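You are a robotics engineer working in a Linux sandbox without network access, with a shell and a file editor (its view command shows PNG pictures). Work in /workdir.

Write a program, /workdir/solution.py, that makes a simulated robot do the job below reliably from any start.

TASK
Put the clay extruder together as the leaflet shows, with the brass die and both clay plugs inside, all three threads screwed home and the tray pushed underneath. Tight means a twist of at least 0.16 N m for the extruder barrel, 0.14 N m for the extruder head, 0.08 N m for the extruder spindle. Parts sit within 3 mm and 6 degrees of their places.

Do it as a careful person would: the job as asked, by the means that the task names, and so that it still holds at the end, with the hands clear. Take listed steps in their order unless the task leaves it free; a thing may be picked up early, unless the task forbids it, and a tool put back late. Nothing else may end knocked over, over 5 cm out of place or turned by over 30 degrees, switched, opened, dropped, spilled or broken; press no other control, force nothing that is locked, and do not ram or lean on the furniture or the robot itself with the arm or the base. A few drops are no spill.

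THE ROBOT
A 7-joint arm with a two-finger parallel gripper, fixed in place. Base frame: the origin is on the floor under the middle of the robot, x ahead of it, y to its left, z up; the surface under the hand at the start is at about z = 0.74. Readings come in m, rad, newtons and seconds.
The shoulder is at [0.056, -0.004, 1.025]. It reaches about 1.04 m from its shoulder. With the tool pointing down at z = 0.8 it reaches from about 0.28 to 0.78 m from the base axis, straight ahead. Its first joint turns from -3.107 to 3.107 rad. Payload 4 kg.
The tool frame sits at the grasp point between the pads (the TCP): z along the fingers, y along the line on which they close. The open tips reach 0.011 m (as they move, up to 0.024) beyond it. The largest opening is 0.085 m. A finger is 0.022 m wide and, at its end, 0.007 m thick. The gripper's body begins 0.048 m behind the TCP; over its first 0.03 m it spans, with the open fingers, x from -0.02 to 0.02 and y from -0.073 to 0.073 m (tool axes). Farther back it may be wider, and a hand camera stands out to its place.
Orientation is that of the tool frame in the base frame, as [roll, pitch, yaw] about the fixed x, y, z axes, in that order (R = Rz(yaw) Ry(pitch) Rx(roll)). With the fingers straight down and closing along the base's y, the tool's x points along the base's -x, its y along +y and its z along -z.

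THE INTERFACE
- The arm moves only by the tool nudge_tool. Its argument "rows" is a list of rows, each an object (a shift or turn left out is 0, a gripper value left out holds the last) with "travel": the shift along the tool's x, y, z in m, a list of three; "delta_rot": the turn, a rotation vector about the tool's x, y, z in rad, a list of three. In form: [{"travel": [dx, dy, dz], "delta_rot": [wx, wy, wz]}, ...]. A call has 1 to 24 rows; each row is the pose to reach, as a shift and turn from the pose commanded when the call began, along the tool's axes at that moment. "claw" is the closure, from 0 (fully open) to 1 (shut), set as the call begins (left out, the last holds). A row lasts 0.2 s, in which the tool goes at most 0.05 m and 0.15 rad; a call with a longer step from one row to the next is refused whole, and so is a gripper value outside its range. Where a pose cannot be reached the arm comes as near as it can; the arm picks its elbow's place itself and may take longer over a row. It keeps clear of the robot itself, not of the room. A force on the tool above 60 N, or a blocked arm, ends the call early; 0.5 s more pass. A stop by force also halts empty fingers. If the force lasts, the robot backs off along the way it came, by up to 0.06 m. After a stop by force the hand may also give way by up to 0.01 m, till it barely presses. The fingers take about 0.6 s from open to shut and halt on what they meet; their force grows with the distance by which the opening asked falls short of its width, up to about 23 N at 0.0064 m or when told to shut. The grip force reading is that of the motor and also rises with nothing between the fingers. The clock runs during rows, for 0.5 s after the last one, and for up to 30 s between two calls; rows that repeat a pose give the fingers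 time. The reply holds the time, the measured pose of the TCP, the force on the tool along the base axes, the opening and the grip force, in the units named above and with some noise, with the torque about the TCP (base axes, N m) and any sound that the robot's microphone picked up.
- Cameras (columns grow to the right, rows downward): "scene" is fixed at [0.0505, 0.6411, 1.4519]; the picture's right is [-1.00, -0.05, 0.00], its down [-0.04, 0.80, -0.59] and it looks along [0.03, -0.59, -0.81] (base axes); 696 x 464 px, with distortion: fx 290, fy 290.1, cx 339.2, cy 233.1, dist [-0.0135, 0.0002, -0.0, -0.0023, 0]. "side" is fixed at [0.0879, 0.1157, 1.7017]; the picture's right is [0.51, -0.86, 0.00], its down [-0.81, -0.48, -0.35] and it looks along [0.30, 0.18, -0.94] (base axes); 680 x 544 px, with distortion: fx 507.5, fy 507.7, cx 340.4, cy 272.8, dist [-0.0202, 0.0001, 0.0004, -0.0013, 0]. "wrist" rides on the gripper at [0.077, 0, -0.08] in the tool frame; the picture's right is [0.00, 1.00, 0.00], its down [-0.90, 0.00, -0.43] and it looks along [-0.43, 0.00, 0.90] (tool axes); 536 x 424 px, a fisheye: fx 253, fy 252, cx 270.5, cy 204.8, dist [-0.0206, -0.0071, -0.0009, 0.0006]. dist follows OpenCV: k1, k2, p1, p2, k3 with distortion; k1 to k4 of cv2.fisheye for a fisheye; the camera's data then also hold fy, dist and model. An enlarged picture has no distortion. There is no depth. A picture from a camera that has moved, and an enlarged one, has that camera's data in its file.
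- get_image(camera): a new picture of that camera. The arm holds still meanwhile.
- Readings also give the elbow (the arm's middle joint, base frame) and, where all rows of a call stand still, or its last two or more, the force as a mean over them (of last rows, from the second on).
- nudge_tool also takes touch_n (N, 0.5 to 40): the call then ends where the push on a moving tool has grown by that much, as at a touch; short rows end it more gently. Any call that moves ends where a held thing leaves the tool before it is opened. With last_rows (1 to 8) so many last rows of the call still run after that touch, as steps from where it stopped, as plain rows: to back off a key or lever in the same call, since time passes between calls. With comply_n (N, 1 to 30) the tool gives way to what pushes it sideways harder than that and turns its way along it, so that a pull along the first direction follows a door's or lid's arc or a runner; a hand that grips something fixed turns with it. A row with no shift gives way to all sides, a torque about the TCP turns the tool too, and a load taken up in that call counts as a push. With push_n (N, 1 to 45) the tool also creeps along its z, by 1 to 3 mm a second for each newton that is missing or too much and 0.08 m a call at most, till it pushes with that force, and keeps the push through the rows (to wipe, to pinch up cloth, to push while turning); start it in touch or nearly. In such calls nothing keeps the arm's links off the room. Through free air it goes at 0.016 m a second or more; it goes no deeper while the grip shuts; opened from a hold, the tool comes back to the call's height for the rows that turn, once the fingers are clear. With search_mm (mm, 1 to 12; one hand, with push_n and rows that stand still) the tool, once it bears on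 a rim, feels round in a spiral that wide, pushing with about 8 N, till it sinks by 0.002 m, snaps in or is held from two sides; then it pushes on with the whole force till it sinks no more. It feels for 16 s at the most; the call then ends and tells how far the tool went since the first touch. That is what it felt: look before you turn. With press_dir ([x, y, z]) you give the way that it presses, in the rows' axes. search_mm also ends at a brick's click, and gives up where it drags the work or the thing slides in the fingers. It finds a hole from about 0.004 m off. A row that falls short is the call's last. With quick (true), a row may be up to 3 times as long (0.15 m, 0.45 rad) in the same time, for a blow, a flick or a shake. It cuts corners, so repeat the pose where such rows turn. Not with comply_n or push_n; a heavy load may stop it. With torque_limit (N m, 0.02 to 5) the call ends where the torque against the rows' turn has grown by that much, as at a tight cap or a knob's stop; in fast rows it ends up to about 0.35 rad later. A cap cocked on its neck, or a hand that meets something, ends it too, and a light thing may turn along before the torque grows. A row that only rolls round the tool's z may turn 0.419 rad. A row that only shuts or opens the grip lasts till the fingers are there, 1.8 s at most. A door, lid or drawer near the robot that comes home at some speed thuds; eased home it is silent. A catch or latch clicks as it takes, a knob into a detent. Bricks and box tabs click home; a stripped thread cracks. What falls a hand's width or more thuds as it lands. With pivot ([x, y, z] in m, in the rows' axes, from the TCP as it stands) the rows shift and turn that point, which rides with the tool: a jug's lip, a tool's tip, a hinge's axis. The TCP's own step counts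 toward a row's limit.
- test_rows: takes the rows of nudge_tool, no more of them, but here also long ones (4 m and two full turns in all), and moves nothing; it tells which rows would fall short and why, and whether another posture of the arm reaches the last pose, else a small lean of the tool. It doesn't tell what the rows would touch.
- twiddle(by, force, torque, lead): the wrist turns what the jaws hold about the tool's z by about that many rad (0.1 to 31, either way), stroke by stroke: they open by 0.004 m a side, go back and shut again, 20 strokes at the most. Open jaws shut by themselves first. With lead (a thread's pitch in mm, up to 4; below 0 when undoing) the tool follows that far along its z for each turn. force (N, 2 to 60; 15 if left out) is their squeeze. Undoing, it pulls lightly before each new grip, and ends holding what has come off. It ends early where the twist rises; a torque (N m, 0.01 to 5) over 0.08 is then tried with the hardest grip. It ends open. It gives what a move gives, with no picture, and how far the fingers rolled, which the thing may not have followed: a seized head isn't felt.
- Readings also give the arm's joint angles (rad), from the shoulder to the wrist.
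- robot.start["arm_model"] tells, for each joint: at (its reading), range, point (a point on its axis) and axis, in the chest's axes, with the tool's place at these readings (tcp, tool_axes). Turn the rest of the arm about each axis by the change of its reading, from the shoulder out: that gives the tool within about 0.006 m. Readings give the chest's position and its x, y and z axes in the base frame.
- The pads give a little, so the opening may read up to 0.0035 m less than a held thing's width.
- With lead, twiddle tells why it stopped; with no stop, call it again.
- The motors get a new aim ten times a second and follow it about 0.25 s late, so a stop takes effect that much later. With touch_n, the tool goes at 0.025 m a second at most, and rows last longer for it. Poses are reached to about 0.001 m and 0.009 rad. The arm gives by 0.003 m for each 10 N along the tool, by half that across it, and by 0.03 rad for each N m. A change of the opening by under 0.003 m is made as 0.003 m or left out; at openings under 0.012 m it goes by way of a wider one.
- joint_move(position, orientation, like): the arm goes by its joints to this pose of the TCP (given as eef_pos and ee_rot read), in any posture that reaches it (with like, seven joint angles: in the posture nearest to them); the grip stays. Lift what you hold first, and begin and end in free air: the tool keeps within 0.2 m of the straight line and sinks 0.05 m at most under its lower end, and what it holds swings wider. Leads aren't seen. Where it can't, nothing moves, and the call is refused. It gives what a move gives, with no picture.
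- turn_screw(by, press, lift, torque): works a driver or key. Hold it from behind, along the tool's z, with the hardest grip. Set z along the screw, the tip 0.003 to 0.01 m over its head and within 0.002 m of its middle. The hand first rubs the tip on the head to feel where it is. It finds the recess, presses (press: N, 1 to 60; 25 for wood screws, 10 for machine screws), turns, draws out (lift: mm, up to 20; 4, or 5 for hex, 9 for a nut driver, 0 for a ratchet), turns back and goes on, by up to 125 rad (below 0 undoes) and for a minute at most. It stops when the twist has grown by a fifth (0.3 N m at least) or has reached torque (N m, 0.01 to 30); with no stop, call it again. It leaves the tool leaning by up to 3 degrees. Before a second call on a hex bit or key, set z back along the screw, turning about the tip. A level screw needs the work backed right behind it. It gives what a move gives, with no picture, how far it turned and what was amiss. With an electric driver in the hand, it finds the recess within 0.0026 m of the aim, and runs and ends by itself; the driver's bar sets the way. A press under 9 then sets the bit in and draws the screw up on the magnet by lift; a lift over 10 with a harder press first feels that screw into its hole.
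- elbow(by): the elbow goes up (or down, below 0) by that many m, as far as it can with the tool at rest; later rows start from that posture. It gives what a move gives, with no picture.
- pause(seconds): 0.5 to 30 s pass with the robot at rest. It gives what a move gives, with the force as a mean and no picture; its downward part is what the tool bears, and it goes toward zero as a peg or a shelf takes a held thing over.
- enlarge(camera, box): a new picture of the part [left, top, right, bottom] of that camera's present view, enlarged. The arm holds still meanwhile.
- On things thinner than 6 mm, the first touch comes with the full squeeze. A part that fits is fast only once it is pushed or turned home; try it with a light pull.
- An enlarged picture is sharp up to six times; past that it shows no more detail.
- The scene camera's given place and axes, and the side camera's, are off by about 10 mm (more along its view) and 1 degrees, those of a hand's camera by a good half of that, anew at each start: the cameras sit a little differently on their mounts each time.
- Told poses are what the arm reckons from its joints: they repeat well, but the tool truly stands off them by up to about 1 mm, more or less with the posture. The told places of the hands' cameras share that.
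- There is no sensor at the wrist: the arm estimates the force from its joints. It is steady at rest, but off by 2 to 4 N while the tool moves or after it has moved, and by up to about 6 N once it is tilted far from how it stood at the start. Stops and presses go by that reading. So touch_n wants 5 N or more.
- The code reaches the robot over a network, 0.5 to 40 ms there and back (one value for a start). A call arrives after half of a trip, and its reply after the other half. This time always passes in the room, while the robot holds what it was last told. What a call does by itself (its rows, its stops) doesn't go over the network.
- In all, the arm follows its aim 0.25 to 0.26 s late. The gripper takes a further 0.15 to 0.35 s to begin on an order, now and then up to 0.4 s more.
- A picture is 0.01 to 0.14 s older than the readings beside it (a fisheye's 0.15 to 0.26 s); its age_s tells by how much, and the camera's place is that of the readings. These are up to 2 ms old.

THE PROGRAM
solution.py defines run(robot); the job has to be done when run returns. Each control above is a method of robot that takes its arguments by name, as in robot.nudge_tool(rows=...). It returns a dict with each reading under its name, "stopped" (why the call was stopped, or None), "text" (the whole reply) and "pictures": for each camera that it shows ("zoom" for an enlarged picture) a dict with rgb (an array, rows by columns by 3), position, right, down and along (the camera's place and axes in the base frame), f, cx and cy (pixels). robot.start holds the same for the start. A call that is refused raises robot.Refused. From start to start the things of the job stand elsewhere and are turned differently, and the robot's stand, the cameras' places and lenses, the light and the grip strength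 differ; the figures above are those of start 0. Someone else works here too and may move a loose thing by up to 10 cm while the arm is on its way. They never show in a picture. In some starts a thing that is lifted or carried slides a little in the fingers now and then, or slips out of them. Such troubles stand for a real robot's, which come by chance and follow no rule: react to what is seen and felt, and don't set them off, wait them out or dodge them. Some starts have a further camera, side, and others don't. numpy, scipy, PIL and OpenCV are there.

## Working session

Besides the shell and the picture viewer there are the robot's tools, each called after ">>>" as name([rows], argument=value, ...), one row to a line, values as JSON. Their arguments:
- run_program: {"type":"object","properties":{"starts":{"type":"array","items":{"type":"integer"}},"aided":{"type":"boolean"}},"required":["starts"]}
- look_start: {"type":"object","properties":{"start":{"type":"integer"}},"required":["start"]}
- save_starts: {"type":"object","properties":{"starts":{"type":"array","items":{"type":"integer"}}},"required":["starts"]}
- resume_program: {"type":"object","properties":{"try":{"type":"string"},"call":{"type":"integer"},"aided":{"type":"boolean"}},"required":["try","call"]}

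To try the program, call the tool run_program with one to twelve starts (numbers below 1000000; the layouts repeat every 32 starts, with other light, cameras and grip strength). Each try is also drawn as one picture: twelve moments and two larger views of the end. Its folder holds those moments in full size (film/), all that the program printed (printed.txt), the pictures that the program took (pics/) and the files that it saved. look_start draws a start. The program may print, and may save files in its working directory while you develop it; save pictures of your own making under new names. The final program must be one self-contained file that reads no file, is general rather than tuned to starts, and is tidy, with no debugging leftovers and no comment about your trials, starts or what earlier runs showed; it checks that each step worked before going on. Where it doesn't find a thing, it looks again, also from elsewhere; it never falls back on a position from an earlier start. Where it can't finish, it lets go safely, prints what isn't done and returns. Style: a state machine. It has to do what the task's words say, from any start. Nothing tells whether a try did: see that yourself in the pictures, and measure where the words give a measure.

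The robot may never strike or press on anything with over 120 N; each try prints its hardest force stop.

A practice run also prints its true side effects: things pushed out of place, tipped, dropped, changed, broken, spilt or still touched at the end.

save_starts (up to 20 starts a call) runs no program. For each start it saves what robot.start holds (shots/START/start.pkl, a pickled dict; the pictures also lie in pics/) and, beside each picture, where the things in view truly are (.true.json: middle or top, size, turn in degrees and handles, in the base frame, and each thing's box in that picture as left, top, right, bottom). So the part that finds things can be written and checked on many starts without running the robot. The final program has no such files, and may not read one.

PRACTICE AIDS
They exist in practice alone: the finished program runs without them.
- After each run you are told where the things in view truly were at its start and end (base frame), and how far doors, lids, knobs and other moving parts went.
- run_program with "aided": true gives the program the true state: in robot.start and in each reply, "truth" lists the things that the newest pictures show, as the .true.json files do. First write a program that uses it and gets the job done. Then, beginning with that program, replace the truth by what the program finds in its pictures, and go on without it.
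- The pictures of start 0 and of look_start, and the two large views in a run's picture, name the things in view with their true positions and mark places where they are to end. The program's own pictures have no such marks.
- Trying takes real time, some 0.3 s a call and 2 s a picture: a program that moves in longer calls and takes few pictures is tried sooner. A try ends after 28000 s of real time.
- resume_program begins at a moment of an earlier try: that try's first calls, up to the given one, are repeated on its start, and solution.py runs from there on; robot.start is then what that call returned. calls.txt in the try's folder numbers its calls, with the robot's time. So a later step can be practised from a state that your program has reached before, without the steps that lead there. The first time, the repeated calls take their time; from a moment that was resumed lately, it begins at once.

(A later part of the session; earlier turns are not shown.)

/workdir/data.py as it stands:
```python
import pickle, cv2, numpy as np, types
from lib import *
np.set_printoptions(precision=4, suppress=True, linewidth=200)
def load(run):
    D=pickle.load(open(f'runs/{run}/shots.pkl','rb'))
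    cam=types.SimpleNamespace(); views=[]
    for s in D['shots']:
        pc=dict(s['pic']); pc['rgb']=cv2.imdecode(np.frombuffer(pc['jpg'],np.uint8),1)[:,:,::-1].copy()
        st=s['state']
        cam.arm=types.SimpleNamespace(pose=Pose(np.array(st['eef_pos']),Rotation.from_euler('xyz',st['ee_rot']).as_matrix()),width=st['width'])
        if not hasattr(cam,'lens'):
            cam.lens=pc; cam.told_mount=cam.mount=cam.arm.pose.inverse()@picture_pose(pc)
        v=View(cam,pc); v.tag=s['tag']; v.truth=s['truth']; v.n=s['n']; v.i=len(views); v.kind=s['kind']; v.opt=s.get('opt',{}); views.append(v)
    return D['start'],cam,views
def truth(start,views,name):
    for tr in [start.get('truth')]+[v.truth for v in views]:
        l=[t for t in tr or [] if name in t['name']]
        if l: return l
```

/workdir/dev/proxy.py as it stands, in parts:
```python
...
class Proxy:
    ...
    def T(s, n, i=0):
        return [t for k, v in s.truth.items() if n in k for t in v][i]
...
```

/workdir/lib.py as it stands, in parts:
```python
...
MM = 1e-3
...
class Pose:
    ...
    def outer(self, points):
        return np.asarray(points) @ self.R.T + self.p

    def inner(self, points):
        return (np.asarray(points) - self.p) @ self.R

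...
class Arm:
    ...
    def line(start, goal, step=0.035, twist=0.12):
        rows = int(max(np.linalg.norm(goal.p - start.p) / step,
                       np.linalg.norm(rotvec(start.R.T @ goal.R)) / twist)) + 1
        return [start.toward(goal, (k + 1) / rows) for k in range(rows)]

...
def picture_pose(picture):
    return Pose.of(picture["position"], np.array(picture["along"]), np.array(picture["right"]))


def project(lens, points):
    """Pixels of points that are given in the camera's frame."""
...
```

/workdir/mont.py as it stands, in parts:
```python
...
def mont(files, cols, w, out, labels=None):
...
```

```bash
cd /workdir; d=$(ls -d runs/* | tail -1); sed 's/ M \[[^]]*\]//; s/q \[[^]]*\]//' $d/log.txt | cut -c1-220 | tail -42; python3 - <<EOF
from data import *; from mont import mont
D=pickle.load(open('$d/shots.pkl','rb')); ims=[]
for s in D['shots'][1:]:
    pc=s['pic']; im=cv2.imdecode(np.frombuffer(pc['jpg'],np.uint8),1); st=s['state']; T=Pose(np.array(st['eef_pos']),Rotation.from_euler('xyz',st['ee_rot']).as_matrix()); E=picture_pose(pc)
    ax=1 if len(ims)<3 else 0
    a,b=np.meshgrid(np.arange(-130,130,.5),np.arange(50,-250,-.5)[::-1]); P=np.zeros(a.shape+(3,)); P[...,ax]=a*MM; P[...,2]=b*MM
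    uv=project(pc,E.inner(T.outer(P))).astype(np.float32); o=cv2.remap(im,uv[...,0],uv[...,1],1); o=(255*(o/255.)**.55).astype(np.uint8)
    for k in range(-120,121,20): cv2.line(o,((k+130)*2,0),((k+130)*2,600),(0,0,255) if k==0 else (255,200,0),1)
    for k in range(-240,41,20): cv2.line(o,(0,(k+250)*2),(520,(k+250)*2),(0,0,255) if k==0 else (255,200,0),1)
    ims.append(o)
mont(ims,4,480,'v/a.png')
EOF
```

```text
0.0452
#8 pic 2  {'camera': 'side', 'box': [381, 75, 624, 268]}
#9 13.9 nudge 2 {'claw': 1.0} [ 656.2   58.7 1032.2] F [0.8, 1.2, -2.0] w0.0 g19  mean force: [0.74, 1.38, -1.99] | hardest press of base, trunk or arm so far: 67 N | stops so far: 1
0.0
#10 pic 3  {'camera': 'side', 'box': [381, 75, 624, 268]}
#11 15.2 nudge 2 {'claw': 0.472} [ 656.2   58.7 1032.2] F [0.7, 1.5, -1.9] w45.6 g0  mean force: [0.73, 1.39, -1.99] | hardest press of base, trunk or arm so far: 67 N | stops so far: 1
want [ 0.36  1.34  0.    1.74  2.39  2.21 -1.72] -0.16579698455418823
#12 19.2 nudge 17  [ 678.7   51.6 1005.5] F [0.3, 1.8, -2.3] w45.6 g0  the wrist leant on something, up to 31 N | hardest press of base, trunk or arm so far: 67 N | stops so far: 1
#13 pic 4  {'camera': 'side', 'box': [399, 93, 633, 280]}
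want [ 0.88  0.64  0.    1.91 -0.    0.59 -0.08] 0.4356638583248712
#14 24.6 nudge 24  [331.  327.6 865.2] F [-1.1, 0.0, 0.9] w45.6 g0  the forearm leant on something, up to 24 N | hardest press of base, trunk or arm so far: 67 N | stops so far: 1
#15 25.7 nudge 3  [329.6 330.9 790.4] F [0.2, 0.6, -1.8] w45.6 g0  hardest press of base, trunk or arm so far: 67 N | stops so far: 1
#16 27.0 nudge 2 {'claw': 0.0} [329.6 330.9 790.4] F [0.3, 0.7, -2.0] w85.3 g0  mean force: [0.25, 0.59, -1.84] | hardest press of base, trunk or arm so far: 67 N | stops so far: 1
#17 27.9 nudge 2  [330.2 329.6 769.5] F [0.0, 1.6, -1.2] w85.3 g0  hardest press of base, trunk or arm so far: 67 N | stops so far: 1
tip model 10.340955871688957
#18 30.7 nudge 16 {'touch_n': 6} [330.3 329.5 751.2] F [0.5, 0.1, -0.4] w85.3 g0  hardest press of base, trunk or arm so far: 67 N | stops so far: 1 | stopped in row 11: the force on the tool changed by as much as was as
#19 31.7 pause 0 {'seconds': 0.5} [330.5 329.6 751.2] F [0.7, 0.2, -0.9] w85.3 g0  mean force: [0.65, 0.19, -0.61] | hardest press of base, trunk or arm so far: 67 N | stops so far: 1
#20 32.8 nudge 3  [329.4 330.6 789.9] F [1.3, -1.1, -3.6] w85.3 g0  hardest press of base, trunk or arm so far: 67 N | stops so far: 1
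#21 34.1 nudge 2 {'claw': 0.297} [329.4 330.6 789.9] F [1.4, -1.1, -3.6] w60.5 g0  mean force: [1.26, -1.16, -3.54] | hardest press of base, trunk or arm so far: 67 N | stops so far: 1
#22 35.0 nudge 2  [329.7 329.1 770.1] F [-0.2, -0.1, -1.6] w60.5 g0  hardest press of base, trunk or arm so far: 67 N | stops so far: 1
tip model 18.664318621476827
#23 37.2 nudge 17 {'touch_n': 6} [330.7 329.7 761. ] F [0.8, -0.8, 2.7] w52.0 g2  hardest press of base, trunk or arm so far: 67 N | stops so far: 1 | stopped in row 9: the force on the tool changed by as much as was ask
#24 38.3 pause 0 {'seconds': 0.5} [329.9 330.2 759.2] F [0.3, -0.1, -0.1] w60.9 g0  mean force: [0.52, -0.29, 1.48] | hardest press of base, trunk or arm so far: 67 N | stops so far: 1
#25 39.2 nudge 2  [330.4 329.8 790.4] F [-0.3, 1.1, -1.9] w60.9 g0  hardest press of base, trunk or arm so far: 67 N | stops so far: 1
#26 40.5 nudge 2 {'claw': 0.519} [330.4 329.9 790.4] F [-0.3, 0.7, -1.8] w40.8 g0  mean force: [-0.34, 0.74, -1.85] | hardest press of base, trunk or arm so far: 67 N | stops so far: 1
#27 41.4 nudge 2  [329.5 329.9 769.5] F [-0.4, 0.6, -0.8] w40.8 g0  hardest press of base, trunk or arm so far: 67 N | stops so far: 1
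tip model 22.455982385905912
#28 43.1 nudge 16 {'touch_n': 6} [329.4 330.  762.7] F [-0.6, 0.5, 0.2] w40.8 g0  hardest press of base, trunk or arm so far: 67 N | stops so far: 1 | stopped in row 6: the force on the tool changed by as much as was ask
#29 44.1 pause 0 {'seconds': 0.5} [329.4 330.  762.7] F [-0.6, 0.5, -0.1] w40.8 g0  mean force: [-0.66, 0.54, -0.09] | hardest press of base, trunk or arm so far: 67 N | stops so far: 1
#30 45.0 nudge 2  [330.3 330.  790.4] F [1.1, 0.3, -2.5] w40.8 g0  hardest press of base, trunk or arm so far: 67 N | stops so far: 1
#31 46.5 nudge 2 {'claw': 0.812} [330.4 330.1 790.5] F [1.1, 0.4, -2.9] w16.0 g0  mean force: [1.07, 0.27, -2.87] | hardest press of base, trunk or arm so far: 67 N | stops so far: 1
#32 47.5 nudge 2  [330.5 330.1 769. ] F [-1.3, 0.0, 0.2] w16.0 g0  hardest press of base, trunk or arm so far: 67 N | stops so far: 1
tip model 24.515787287382082
#33 49.1 nudge 16 {'touch_n': 6} [330.  330.  764.8] F [0.2, 0.5, 0.2] w16.0 g0  hardest press of base, trunk or arm so far: 67 N | stops so far: 1 | stopped in row 5: the force on the tool changed by as much as was aske
#34 50.1 pause 0 {'seconds': 0.5} [329.9 329.9 764.8] F [0.1, 0.1, 0.1] w16.0 g0  mean force: [0.28, 0.3, 0.11] | hardest press of base, trunk or arm so far: 67 N | stops so far: 1
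#35 51.0 nudge 2  [330.  330.6 790.2] F [0.9, -0.6, -0.4] w16.0 g0  hardest press of base, trunk or arm so far: 67 N | stops so far: 1
#36 52.3 nudge 2 {'claw': 1.0} [330.  330.6 790.2] F [0.8, -0.7, -0.8] w0.0 g18  mean force: [0.76, -0.58, -0.6] | hardest press of base, trunk or arm so far: 67 N | stops so far: 1
#37 53.2 nudge 2  [330.  329.6 769.3] F [0.2, -0.6, 0.2] w0.0 g18  hardest press of base, trunk or arm so far: 67 N | stops so far: 1
tip model 24.389366317441084
#38 54.8 nudge 16 {'touch_n': 6} [330.  329.6 764.4] F [0.4, -0.4, 0.2] w0.0 g19  hardest press of base, trunk or arm so far: 67 N | stops so far: 1 | stopped in row 5: the force on the tool changed by as much as was ask
#39 55.8 pause 0 {'seconds': 0.5} [330.  329.6 764.4] F [0.4, -0.8, -0.2] w0.0 g18  mean force: [0.33, -0.55, -0.29] | hardest press of base, trunk or arm so far: 67 N | stops so far: 1
#40 56.7 nudge 2  [330.6 330.2 790. ] F [1.5, 0.4, -1.4] w0.0 g18  hardest press of base, trunk or arm so far: 67 N | stops so far: 1
```

View /workdir/v/a.png

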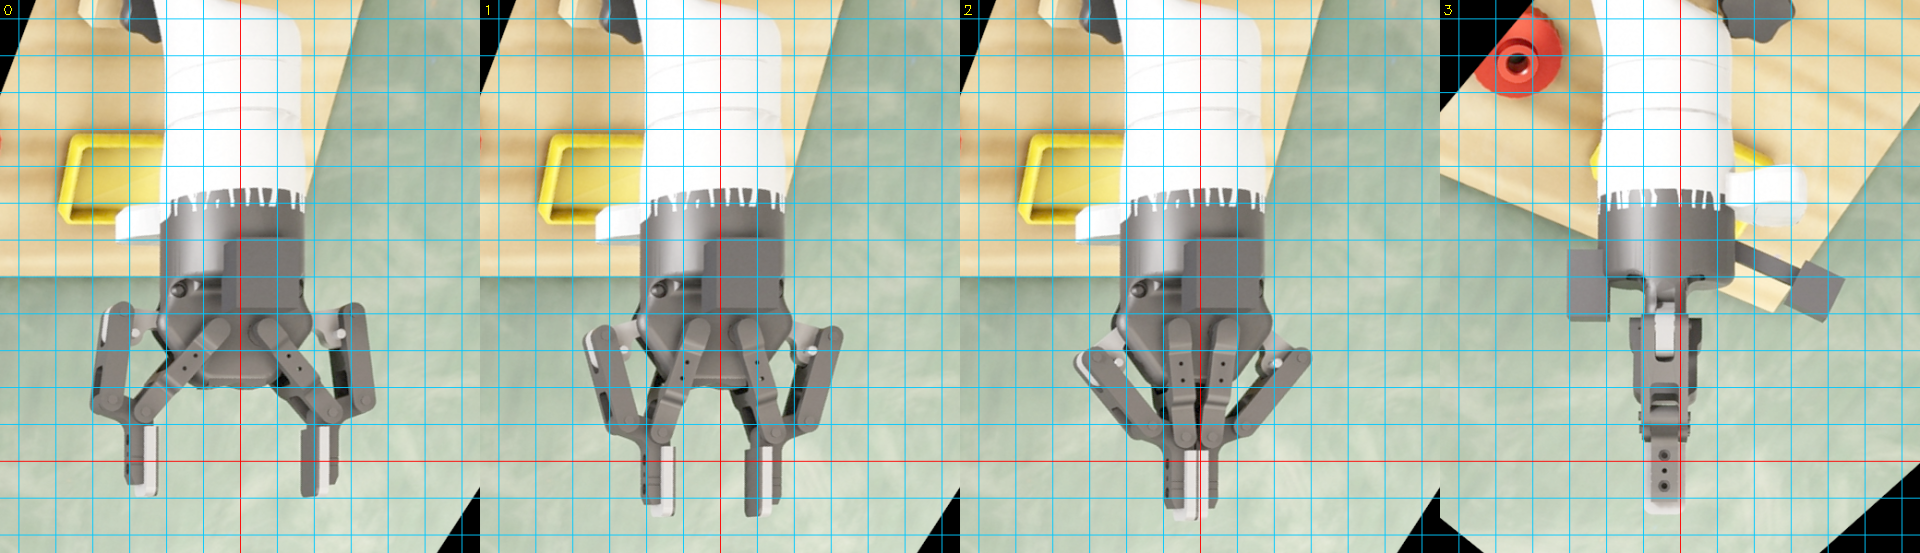

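```bash
cd /workdir && ls && cat build.sh && cat src/10_head.py src/20_arm.py
```

```text
__pycache__
build.sh
data.py
dev
lay.py
lay2.py
lib.py
m1.py
m2.py
m3.py
measure.py
mont.py
pics
runs
shots
solution.py
src
start0
v
#!/bin/bash
# build.sh [experiment]: without argument the final program
cd /workdir
if [ -z "$1" ]; then cat src/*.py > solution.py; else cat src/*.py | sed 's/^def run(robot):/def real_run(robot):/' > solution.py; cat dev/proxy.py dev/$1.py >> solution.py; fi
cat src/*.py > lib.py
python3 -m py_compile solution.py
"""Assembles the clay extruder: die, barrel, two plugs, piston, head, spindle, tray."""
from dataclasses import dataclass, field, replace

import cv2
import numpy as np
from scipy import ndimage
from scipy.spatial.transform import Rotation

MM = 1e-3
DEG = np.pi / 180
UP = np.array([0.0, 0.0, 1.0])
TABLE_Z = 0.74


class Setback(Exception):
    """A step did not work; the state machine decides what to do about it."""


# ---------------------------------------------------------------- geometry

def unit(v):
    v = np.asarray(v, float)
    return v / (np.linalg.norm(v, axis=-1, keepdims=True) + 1e-12)


def heading(angle):
    return np.array([np.cos(angle), np.sin(angle), 0.0])


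def bearing(v):
    return np.arctan2(v[1], v[0])


def wrap(angle):
    return (angle + np.pi) % (2 * np.pi) - np.pi


def angle_between(a, b):
    return np.arccos(np.clip(unit(a) @ unit(b), -1, 1))


def turn(rotvec):
    return cv2.Rodrigues(np.asarray(rotvec, float))[0]


def rotvec(matrix):
    return Rotation.from_matrix(matrix).as_rotvec()


def swing(a, b):
    """The shortest rotation that takes direction a to direction b."""
    return turn(unit(np.cross(a, b)) * angle_between(a, b))


@dataclass(frozen=True, eq=False)
class Pose:
    p: np.ndarray
    R: np.ndarray = field(default_factory=lambda: np.eye(3))

    @staticmethod
    def of(p, z, x):
        """The pose at p with the given z axis and its x axis nearest to x."""
        z = unit(z)
        x = unit(x - z * (x @ z))
        return Pose(np.asarray(p, float), np.column_stack([x, np.cross(z, x), z]))

    x = property(lambda self: self.R[:, 0])
    y = property(lambda self: self.R[:, 1])
    z = property(lambda self: self.R[:, 2])

    def __matmul__(self, other):
        return Pose(self.p + self.R @ other.p, self.R @ other.R)

    def inverse(self):
        return Pose(-self.R.T @ self.p, self.R.T)

    def outer(self, points):
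        return np.asarray(points) @ self.R.T + self.p

    def inner(self, points):
        return (np.asarray(points) - self.p) @ self.R

    def shifted(self, shift):
        return Pose(self.p + shift, self.R)

    def at_height(self, z):
        return Pose(np.array([self.p[0], self.p[1], z]), self.R)

    def toward(self, other, share):
        return Pose(self.p + share * (other.p - self.p),
                    self.R @ turn(share * rotvec(self.R.T @ other.R)))


# ---------------------------------------------------------------- the arm

class Kinematics:
    """Reach and joint limits of the arm with its elbow up."""

    def __init__(self, start):
        model = start["arm_model"]
        chest = Pose(np.array(start["chest position"]), np.array(start["chest axes"]).T)
        self.at = np.array(model["at"])
        self.low, self.high = np.array(model["range"]).T
        self.points = chest.outer(model["point"])
        self.axes = unit(np.array(model["axis"]) @ chest.R.T)
        axes = np.array(model["tool_axes"]) @ chest.R.T
        self.tool = Pose.of(chest.outer(model["tcp"]), axes[2], axes[0])
        self.base = self.points[0] * [1, 1, 0]

    def forward(self, joints):
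        """The tool's pose, and a point and the axis of each joint."""
        link, points, axes = Pose(np.zeros(3)), [], []
        for point, axis, change in zip(self.points, self.axes, joints - self.at):
            points.append(link.outer(point))
            axes.append(link.R @ axis)
            R = turn(axis * change)
            link = link @ Pose(point - R @ point, R)
        return link @ self.tool, np.array(points), np.array(axes)

    def solve(self, pose):
        """Joint angles for the pose, or None where it is out of reach."""
        wrist = pose.p - 0.3 * pose.z - self.base
        joints = np.array([bearing(wrist), 0.7, 0.0, 1.3, 0.0, 1.1, 0.0])
        joints[6] = wrap(joints[0] - bearing(swing(pose.z, -UP) @ pose.x)) * self.roll_sign()
        free = [0, 1, 3, 4, 5, 6]
        for _ in range(40):
            now, points, axes = self.forward(joints)
            error = np.r_[pose.p - now.p, 0.3 * rotvec(pose.R @ now.R.T)]
            if np.linalg.norm(error) < 0.3 * MM:
                joints[6] = wrap(joints[6])
                return joints
            J = np.hstack([np.cross(axes, now.p - points), 0.3 * axes])[free].T
            step = np.linalg.solve(J.T @ J + 2e-4 * np.eye(6), J.T @ error)
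            joints[free] += step * min(1.0, 0.5 / np.abs(step).max())
            joints[3] = max(joints[3], 0.05)
        return None

    def roll_sign(self):
        return -np.sign(self.forward(np.array([0, 0.7, 0, 1.3, 0, 1.1, 0]))[2][6, 2])

    def slack(self, joints):
        """How far the joints are from their ends and from a straight elbow or wrist."""
        if joints is None:
            return -1.0
        return min((joints - self.low).min(), (self.high - joints).min(),
                   joints[3] - 0.15, joints[5] - 0.15)


class Arm:
    """Moves the tool and keeps the latest readings."""
    OPENING = 0.0853

    def __init__(self, robot):
        self.robot = robot
        self.kinematics = Kinematics(robot.start)
        self.read(robot.start)

    def read(self, reply):
        self.pose = Pose(np.array(reply["eef_pos"]),
                         Rotation.from_euler("xyz", reply["ee_rot"]).as_matrix())
        self.joints = np.array(reply["joint angles"])
        self.force = np.array(reply["ft_force"])
        self.width = reply["width"]
        self.squeeze = reply["gripper_force"]
        self.stopped = reply["stopped"]
        self.text = reply["text"]

    def call(self, control, **arguments):
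        self.read(getattr(self.robot, control)(**arguments))

    def follow(self, poses, **options):
        """Runs through the poses, one a row. Returns why it was stopped, or None."""
        for first in range(0, len(poses), 24):
            back = self.pose.inverse()
            steps = [back @ pose for pose in poses[first:first + 24]]
            rows = [{"travel": s.p.tolist(), "delta_rot": rotvec(s.R).tolist()} for s in steps]
            self.call("nudge_tool", rows=rows, **options)
            if self.stopped:
                break
        return self.stopped

    @staticmethod
    def line(start, goal, step=0.035, twist=0.12):
        rows = int(max(np.linalg.norm(goal.p - start.p) / step,
                       np.linalg.norm(rotvec(start.R.T @ goal.R)) / twist)) + 1
        return [start.toward(goal, (k + 1) / rows) for k in range(rows)]

    def move(self, goal, step=0.035, **options):
        return self.follow(self.line(self.pose, goal, step) + [goal], **options)

    def settle(self, goal, within=0.35 * MM):
        """Works the joints' dead band out of the pose."""
        for attempt in range(6):
            miss = goal.p - self.pose.p
            if np.linalg.norm(miss[:2]) < within and abs(miss[2]) < 2 * within:
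                return
            self.follow([goal if attempt == 0 else self.pose.toward(goal, 0.7)] * 2)

    def crossing(self, start, goal):
        """Poses from start to goal: round the base, turning as the joints allow."""
        kinematics = self.kinematics
        end = kinematics.solve(goal)
        if end is None:
            raise Setback("a pose is out of reach")
        a, b = start.p - kinematics.base, goal.p - kinematics.base
        first = rotvec(kinematics.forward(self.joints)[0].R.T @ start.R)
        poses = []
        for s in np.linspace(0, 1, 13)[1:]:
            reach = (1 - s) * np.hypot(*a[:2]) + s * np.hypot(*b[:2])
            p = reach * heading(bearing(a) + s * wrap(bearing(b) - bearing(a)))
            R = kinematics.forward(self.joints + s * (end - self.joints))[0].R
            poses.append(Pose(kinematics.base + p + UP * (a[2] + s * (b[2] - a[2])),
                              R @ turn((1 - s) * first)))
        return [start] + poses[:-1] + [goal]

    def sweep(self, waypoints, step=0.04, twist=0.13):
        """Runs through the waypoints at an even speed."""
        cost = [max(np.linalg.norm(b.p - a.p) / step, np.linalg.norm(rotvec(a.R.T @ b.R)) / twist)
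                for a, b in zip(waypoints, waypoints[1:])]
        marks = np.r_[0, np.cumsum(np.array(cost) + 1e-6)]
        poses = []
        for mark in np.linspace(0, marks[-1], int(marks[-1]) + 2)[1:-1]:
            k = np.searchsorted(marks, mark) - 1
            poses.append(waypoints[k].toward(waypoints[k + 1], (mark - marks[k]) / cost[k]))
        return self.follow(poses + [waypoints[-1]] * 2)

    def elbow_up(self):
        if abs(self.joints[2]) > 0.2:
            self.call("elbow", by=0.3)

    def set_opening(self, width):
        claw = float(np.clip(1 - width / self.OPENING, 0, 1))
        self.call("nudge_tool", rows=[{"travel": [0, 0, 0]}] * 2, claw=claw)
```

```bash
cd /workdir && cat src/25_shapes.py src/30_cam.py src/35_fit.py
```

```text
# ---------------------------------------------------------------- shapes (sizes in mm)

class Region:
    """The inside of a polygon, less a thin skin."""
    CELL = 0.1 * MM

    def __init__(self, polygon):
        self.corner = polygon.min(0) - 1 * MM
        cells = np.round((polygon - self.corner) / self.CELL).astype(np.int32)
        mask = cv2.fillPoly(np.zeros(cells.max(0)[::-1] + 10, np.uint8), [cells], 1)
        self.mask = cv2.erode(mask, np.ones((5, 5), np.uint8)) > 0

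    def holds(self, u, v):
        column = np.clip((u - self.corner[0]) / self.CELL + 0.5, 0, self.mask.shape[1] - 1)
        row = np.clip((v - self.corner[1]) / self.CELL + 0.5, 0, self.mask.shape[0] - 1)
        return self.mask[row.astype(int), column.astype(int)]


def strokes(corners, spacing=1.5 * MM):
    """Points and directions along a line through the corners."""
    corners = np.asarray(corners, float)
    legs = np.diff(corners, axis=0)
    marks = np.r_[0, np.cumsum(np.linalg.norm(legs, axis=1))]
    count = max(2, round(marks[-1] / spacing))
    at = (np.arange(count) + 0.5) / count * marks[-1]
    leg = np.searchsorted(marks, at) - 1
    return np.hstack([corners[leg] + unit(legs)[leg] * (at - marks[leg])[:, None], unit(legs)[leg]])


class Lathe:
    """A solid of revolution from its (radius, height) profile."""

    def __init__(self, profile):
        self.profile = np.array(profile, float) * MM
        self.region = Region(np.vstack([self.profile, self.profile[::-1] * [-1, 1]])
                             if self.profile[0, 0] == 0 else self.profile)
        rings = []
        for radius, z in profile:
            count = int(np.clip(8 * np.ceil(radius / 2), 0, 96))
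            c, s = (f(np.arange(count) * 2 * np.pi / max(count, 1)) for f in (np.cos, np.sin))
            rings.append(np.column_stack([radius * MM * c, radius * MM * s, 0 * c + z * MM,
                                          -s, c, 0 * c]))
        self.edges = np.vstack(rings)

    def holds(self, points):
        return self.region.holds(np.hypot(points[..., 0], points[..., 1]), points[..., 2])

    def outline(self, eye):
        lines = [self.edges]
        for (r0, z0), (r1, z1) in zip(self.profile, self.profile[1:]):
            if z1 - z0 > 3.5 * MM and np.hypot(*eye[:2]) > 1.2 * r0 and abs(r1 - r0) < 1 * MM:
                for side in (-1, 1):
                    out = heading(bearing(eye) + side * np.arccos(r0 / np.hypot(*eye[:2])))
                    lines.append(strokes([r0 * out + z0 * UP, r1 * out + z1 * UP], 1 * MM))
        return np.vstack(lines)


class Prism:
    """An upright solid on a polygon; with a hollow, only its wall."""

    def __init__(self, polygon, low, high, hollow=None):
        polygon = np.array(polygon, float) * MM
        self.low, self.high = low * MM, high * MM
        self.region = Region(polygon)
        self.hollow = None if hollow is None else Region(np.array(hollow) * MM)
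        loops = [(polygon, self.low), (polygon, self.high)]
        if hollow is not None:
            loops.append((np.array(hollow) * MM, self.high))
        lines = [strokes([[*corner, z] for corner in [*loop, loop[0]]], 2 * MM) for loop, z in loops]
        if len(polygon) == 4:
            lines += [strokes([[*c, self.low], [*c, self.high]], 2 * MM) for c in polygon]
        self.edges = np.vstack(lines)

    def holds(self, points):
        x, y, z = np.moveaxis(points, -1, 0)
        inside = (z > self.low + 0.2 * MM) & (z < self.high - 0.2 * MM) & self.region.holds(x, y)
        return inside if self.hollow is None else inside & ~self.hollow.holds(x, y)

    def outline(self, eye):
        return self.edges


def rectangle(x0, x1, y0, y1):
    return [(x0, y0), (x1, y0), (x1, y1), (x0, y1)]


def rounded(half_x, half_y, radius):
    return [(sx * (half_x - radius) + radius * np.cos(a), sy * (half_y - radius) + radius * np.sin(a))
            for k, (sx, sy) in enumerate([(1, 1), (-1, 1), (-1, -1), (1, -1)])
            for a in (k + np.linspace(0, 1, 5)) * np.pi / 2]


def lobed(radius, depth):
    return [(radius + depth * np.cos(6 * a)) * heading(a)[:2] for a in np.arange(96) * np.pi / 48]


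class Shape:
    """A thing made of solids; its foot is at z = 0."""
    STRIDE = np.r_[0.5:3:0.5, 3:12:1.0, 12:130:2.5] * MM

    def __init__(self, *solids):
        self.solids = solids
        self.points = np.vstack([solid.edges[:, :3] for solid in solids])
        self.middle = (self.points.min(0) + self.points.max(0)) / 2
        self.size = 2 * np.linalg.norm(self.points - self.middle, axis=1).max()
        self.height = self.points[:, 2].max()

    def outline(self, eye):
        return np.vstack([solid.outline(eye) for solid in self.solids])

    def hides(self, points, eye):
        stride = self.STRIDE[self.STRIDE < self.size]
        rays = points[:, None] + unit(eye - points)[:, None] * stride[:, None]
        return np.any([solid.holds(rays).any(1) for solid in self.solids], 0)


NECK_TOP = 64 * MM
PLATE_TOP = 10 * MM
BOARD_TOP = 12 * MM
STAND = Shape(
    Prism(rectangle(-75, 75, -65, 65), 0, 10),
    Prism(rectangle(-41, -31, -34, 40), 10, 42),
    Prism(rectangle(31, 41, -34, 40), 10, 42),
    Prism(rectangle(-31, 31, 32, 40), 10, 42),
    Prism(rectangle(-41, 41, -34, 40), 42, 52),
    Lathe([(22, 52), (22, 63), (21, 64), (16, 64), (15, 63), (15, 52)]))
DIE = Shape(Lathe([(3, 0), (14.5, 0), (14.5, 4.2), (20.5, 4.2), (20.5, 13), (19.5, 14), (3, 14)]))
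BARREL = Shape(Lathe([(24, 0), (26.3, 0), (27.1, 0.8), (27.1, 22), (26.3, 22.7), (22, 22.7),
                      (22, 76.4), (22, 87), (21, 88), (19.8, 88), (18.3, 86.5), (18.3, 20),
                      (22.6, 20), (22.6, 1.4)]))
PLUG = Shape(Lathe([(0, 0), (15.5, 0), (17, 1.6), (17, 21.4), (15.5, 23), (0, 23)]))
PISTON = Shape(Lathe([(0, 0), (16.5, 0), (17.55, 1.1), (17.55, 4), (17.55, 6), (17.55, 9.1),
                      (16.7, 10), (8, 10), (8, 23), (7, 24), (0, 24)]))
HEAD = Shape(Lathe([(22.6, 0), (27.2, 0), (27.2, 16), (12.4, 16), (12.4, 26), (7.3, 26),
                    (6.2, 25), (6.2, 12), (22.6, 12)]))
SPINDLE = Shape(Lathe([(0, 0), (5, 0), (6, 1), (6, 55), (0, 55)]),
                Prism(lobed(21.1, 1.75), 55, 65), Prism(lobed(19.4, 1.75), 65, 67))
TRAY = Shape(Prism(rounded(28, 55, 5.5), 0, 20, hollow=rounded(25.4, 52.4, 3)))


# ---------------------------------------------------------------- the hand's camera

def picture_pose(picture):
    return Pose.of(picture["position"], np.array(picture["along"]), np.array(picture["right"]))


def project(lens, points):
    """Pixels of points that are given in the camera's frame."""
    x, y, z = np.moveaxis(np.asarray(points), -1, 0)
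    if lens.get("model") == "fisheye":
        radius = np.hypot(x, y) + 1e-12
        theta = np.arctan2(radius, z)
        scale = theta * np.polyval([*lens["dist"][::-1], 1], theta ** 2) / radius
    else:
        scale = 1 / np.maximum(z, 1e-6)
    return np.stack([lens["cx"] + lens["f"] * scale * x,
                     lens["cy"] + lens.get("fy", lens["f"]) * scale * y], -1)


class Camera:
    """The wrist camera. Its mount is the camera's pose in the tool's frame."""

    def __init__(self, arm):
        self.arm = arm
        self.lens = arm.robot.get_image(camera="wrist")["pictures"]["wrist"]
        self.told_mount = arm.pose.inverse() @ picture_pose(self.lens)
        self.mount = self.told_mount

    def wide(self):
        return View(self, self.arm.robot.get_image(camera="wrist")["pictures"]["wrist"])

    def close_up(self, point, size):
        """An enlarged picture of a region of that size round the point."""
        seen = (self.arm.pose @ self.mount).inner(point)
        height, width = self.lens["rgb"].shape[:2]
        half = np.clip(size / 2 * self.lens["f"] / np.linalg.norm(seen), 40, height / 2 - 1)
        u, v = np.clip(project(self.lens, seen), half, [width - half, height - half])
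        box = [int(u - half), int(v - half), int(u + half), int(v + half)]
        return View(self, self.arm.robot.enlarge(camera="wrist", box=box)["pictures"]["zoom"])


class View:
    """A picture with the pose of the tool that took it."""

    def __init__(self, camera, picture):
        self.camera = camera
        self.lens = picture
        self.rgb = picture["rgb"]
        self.told = picture_pose(picture)
        self.tool = camera.arm.pose
        self.opening = camera.arm.width
        self.smooth = cv2.GaussianBlur(self.rgb.astype(np.float32), (0, 0), 0.8)

    @property
    def eye(self):
        """The camera's pose, corrected by what is known of its mount."""
        return self.told @ self.camera.told_mount.inverse() @ self.camera.mount

    def pixels(self, points):
        return project(self.lens, self.eye.inner(points))

    def shows(self, points, margin=3):
        """Which points are in the picture and not behind the hand."""
        u, v = self.pixels(points).T
        height, width = self.rgb.shape[:2]
        seen = (u > margin) & (u < width - margin) & (v > margin) & (v < height - margin)
        seen &= self.eye.inner(points)[:, 2] > 0.01
        start = self.tool.inner(points)
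        ray = self.camera.mount.p - start + 1e-9
        for low, high in hand_outline(self.opening):
            a, b = (low - start) / ray, (high - start) / ray
            enter, leave = np.minimum(a, b).max(1), np.maximum(a, b).min(1)
            seen &= ~((enter < leave) & (leave > 0) & (enter < 1))
        return seen

    def edges(self, shape, pose, beside=()):
        """The shape's visible edge points (its own frame), their pixels and normals."""
        eye = self.eye.p
        lines = shape.outline(pose.inner(eye))
        lines = lines[self.shows(pose.outer(lines[:, :3]))]
        for other, place in [(shape, pose), *beside]:
            lines = lines[~other.hides(place.inner(pose.outer(lines[:, :3])), place.inner(eye))]
        pixels = self.pixels(pose.outer(lines[:, :3]))
        along = unit(self.pixels(pose.outer(lines[:, :3] + 0.1 * MM * lines[:, 3:])) - pixels)
        return lines[:, :3], pixels, along[:, ::-1] * [1, -1]

    def sample(self, pixels, image=None):
        maps = np.asarray(pixels, np.float32)
        return cv2.remap(self.smooth if image is None else image, maps[..., 0], maps[..., 1],
                         cv2.INTER_LINEAR, borderMode=cv2.BORDER_REPLICATE)

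    def nearest_edges(self, pixels, normals, reach):
        """For each pixel: how far along its normal the likeliest edge lies, and its weight."""
        steps = np.arange(-np.ceil(reach) - 2, np.ceil(reach) + 2.1, 0.5)
        line = pixels[:, None] + normals[:, None] * steps[:, None]
        along = 2 * normals[:, None, ::-1] * [1, -1]
        left, middle, right = (self.sample(line + k * along) for k in (-1, 0, 1))
        mean = (left + middle + right) / 3
        slope = np.linalg.norm(mean[:, 2:] - mean[:, :-2], axis=2)
        askew = np.linalg.norm(right - left, axis=2)[:, 2:-2] / 4
        before, here, after = slope[:, :-2], slope[:, 1:-1], slope[:, 2:]
        offset = steps[2:-2] + 0.25 * (before - after) / np.minimum(before - 2 * here + after, -1e-6)
        weight = here ** 2 / (here ** 2 + 3.5 ** 2) * np.clip(1.3 - 2 * askew / (here + 1e-6), 0, 1)
        weight *= (here >= before) & (here > after)
        merit = weight * here ** 0.25 * np.exp(-np.minimum((offset / reach) ** 2, 50))
        pick = np.arange(len(pixels)), merit.argmax(1)
        return np.clip(offset[pick], -3 * reach, 3 * reach), weight[pick]


def fingertip(opening):
    """How far the fingertips reach beyond the TCP."""
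    return np.sqrt((57.1 * MM) ** 2 - (opening / 2 - 4.9 * MM) ** 2) - 32.5 * MM


def hand_outline(opening):
    """Boxes (low and high corner, tool frame) round what the camera sees of the hand."""
    y, tip = opening / 2, fingertip(opening)
    halves = [([-0.0125, y - 0.001, tip - 0.04], [0.0125, y + 0.011, tip + 0.001]),
              ([-0.015, y + 0.004, tip - 0.055], [0.015, y + 0.022, tip - 0.018]),
              ([-0.021, 0.0, -0.09], [0.021, 0.075, tip - 0.042])]
    return [(np.array(low) * [1, side, 1], np.array(high) * [1, side, 1])
            for low, high in halves for side in (1, -1)]


# ---------------------------------------------------------------- fitting shapes to edges

@dataclass
class Fit:
    pose: Pose
    support: float      # the share of the shape's visible edges that the picture shows
    merit: float


def spread(shift, tilt, frame=np.eye(3)):
    """Stiffness of a prior that lets a pose go by these shifts (mm) and turns (degrees)."""
    both = np.kron(np.eye(2), frame)
    return both @ np.diag(1 / np.r_[np.array(shift) * MM, np.array(tilt) * DEG] ** 2) @ both.T


def grid(reach, first=(1, 0, 0), second=(0, 1, 0)):
    """Shifts in a plane, up to the reach."""
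    steps = np.linspace(-reach, reach, 2 * min(round(reach / (0.8 * MM)), 20) + 1)
    u, v = (a.reshape(-1, 1) for a in np.meshgrid(steps, steps))
    return (u * first + v * second)[(u * u + v * v).ravel() <= 1.05 * reach ** 2]


def nudged(pose, change, centre):
    R = turn(change[3:])
    return Pose(centre + R @ (pose.p - centre) + change[:3], R @ pose.R)


def edge_field(view, blur):
    """Per pixel, the doubled direction of the edge there, fading where there is none."""
    gx, gy = (cv2.Sobel(view.smooth, cv2.CV_32F, *d, scale=1 / 8) for d in ((1, 0), (0, 1)))
    xx, xy, yy = (cv2.GaussianBlur((a * b).sum(2), (0, 0), 1.0)
                  for a, b in ((gx, gx), (gx, gy), (gy, gy)))
    return cv2.GaussianBlur(np.dstack([xx - yy, 2 * xy]) / (xx + yy + 16)[..., None], (0, 0), blur)


def search(shape, view, guesses, shifts, beside=()):
    """The guesses, each moved by the shift that suits it best, the likeliest first."""
    centre = guesses[0].outer(shape.middle)
    scale = view.lens["f"] / np.linalg.norm(centre - view.eye.p)
    lines = edge_field(view, max(0.7, 0.4 * scale * np.linalg.norm(shifts[0] - shifts[1 % len(shifts)])))
    ranked = []
    for guess in guesses:
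        _, pixels, normals = view.edges(shape, guess, beside)
        if len(pixels) < 20:
            continue
        every = max(1, len(pixels) // 150)
        (nx, ny), centre = normals[::every].T, guess.outer(shape.middle)
        moves = view.pixels(centre + shifts) - view.pixels(centre)
        found = view.sample(pixels[None, ::every] + moves[:, None], lines)
        score = (found[..., 0] * (nx * nx - ny * ny) + found[..., 1] * 2 * nx * ny).mean(1)
        ranked.append((score.max(), guess.shifted(shifts[score.argmax()])))
    return [pose for _, pose in sorted(ranked, key=lambda entry: -entry[0])]


def refine(shape, view, pose, prior, beside=(), anchor=None, reaches=(1.6, 1.1, 0.8, 0.55, 0.4, 0.3)):
    """Draws the shape's edges onto the picture's; the prior holds the pose to the anchor."""
    anchor = anchor or pose
    scale = view.lens["f"] / np.linalg.norm(pose.outer(shape.middle) - view.eye.p)
    for reach in np.maximum(np.array(reaches) * MM * scale, 1.2):
        points, pixels, normals = view.edges(shape, pose, beside)
        if len(points) < 20:
            return Fit(pose, 0.0, 0.0)
        centre = pose.outer(shape.middle)
        J = np.column_stack([
            ((view.pixels(nudged(pose, 1e-5 * d, centre).outer(points)) - pixels) * normals).sum(1)
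            for d in np.eye(6)]) / 1e-5
        offset, weight = view.nearest_edges(pixels, normals, reach)
        drift = np.r_[centre - anchor.outer(shape.middle), rotvec(pose.R @ anchor.R.T)]
        change = np.zeros(6)
        for _ in range(3):
            trust = 0.15 * weight * np.clip(1 - ((offset - J @ change) / (1.6 * reach)) ** 2, 0, 1) ** 2
            change = np.linalg.solve(J.T @ (J * trust[:, None]) + prior,
                                     J.T @ (trust * offset) - prior @ drift)
        pose = nudged(pose, change, centre)
    hits = weight * np.exp(-((offset - J @ change) / reach) ** 2)
    drift += change
    return Fit(pose, hits.mean(), hits.mean() - 0.004 * min(drift @ prior @ drift, 50))


def fit_shape(shape, view, guesses, shifts, prior, beside=(), tries=4):
    fits = [refine(shape, view, pose, prior, beside)
            for pose in search(shape, view, guesses, shifts, beside)[:tries]]
    best = max(fits, key=lambda fit: fit.merit, default=Fit(guesses[0], 0.0, 0.0))
    return best
```

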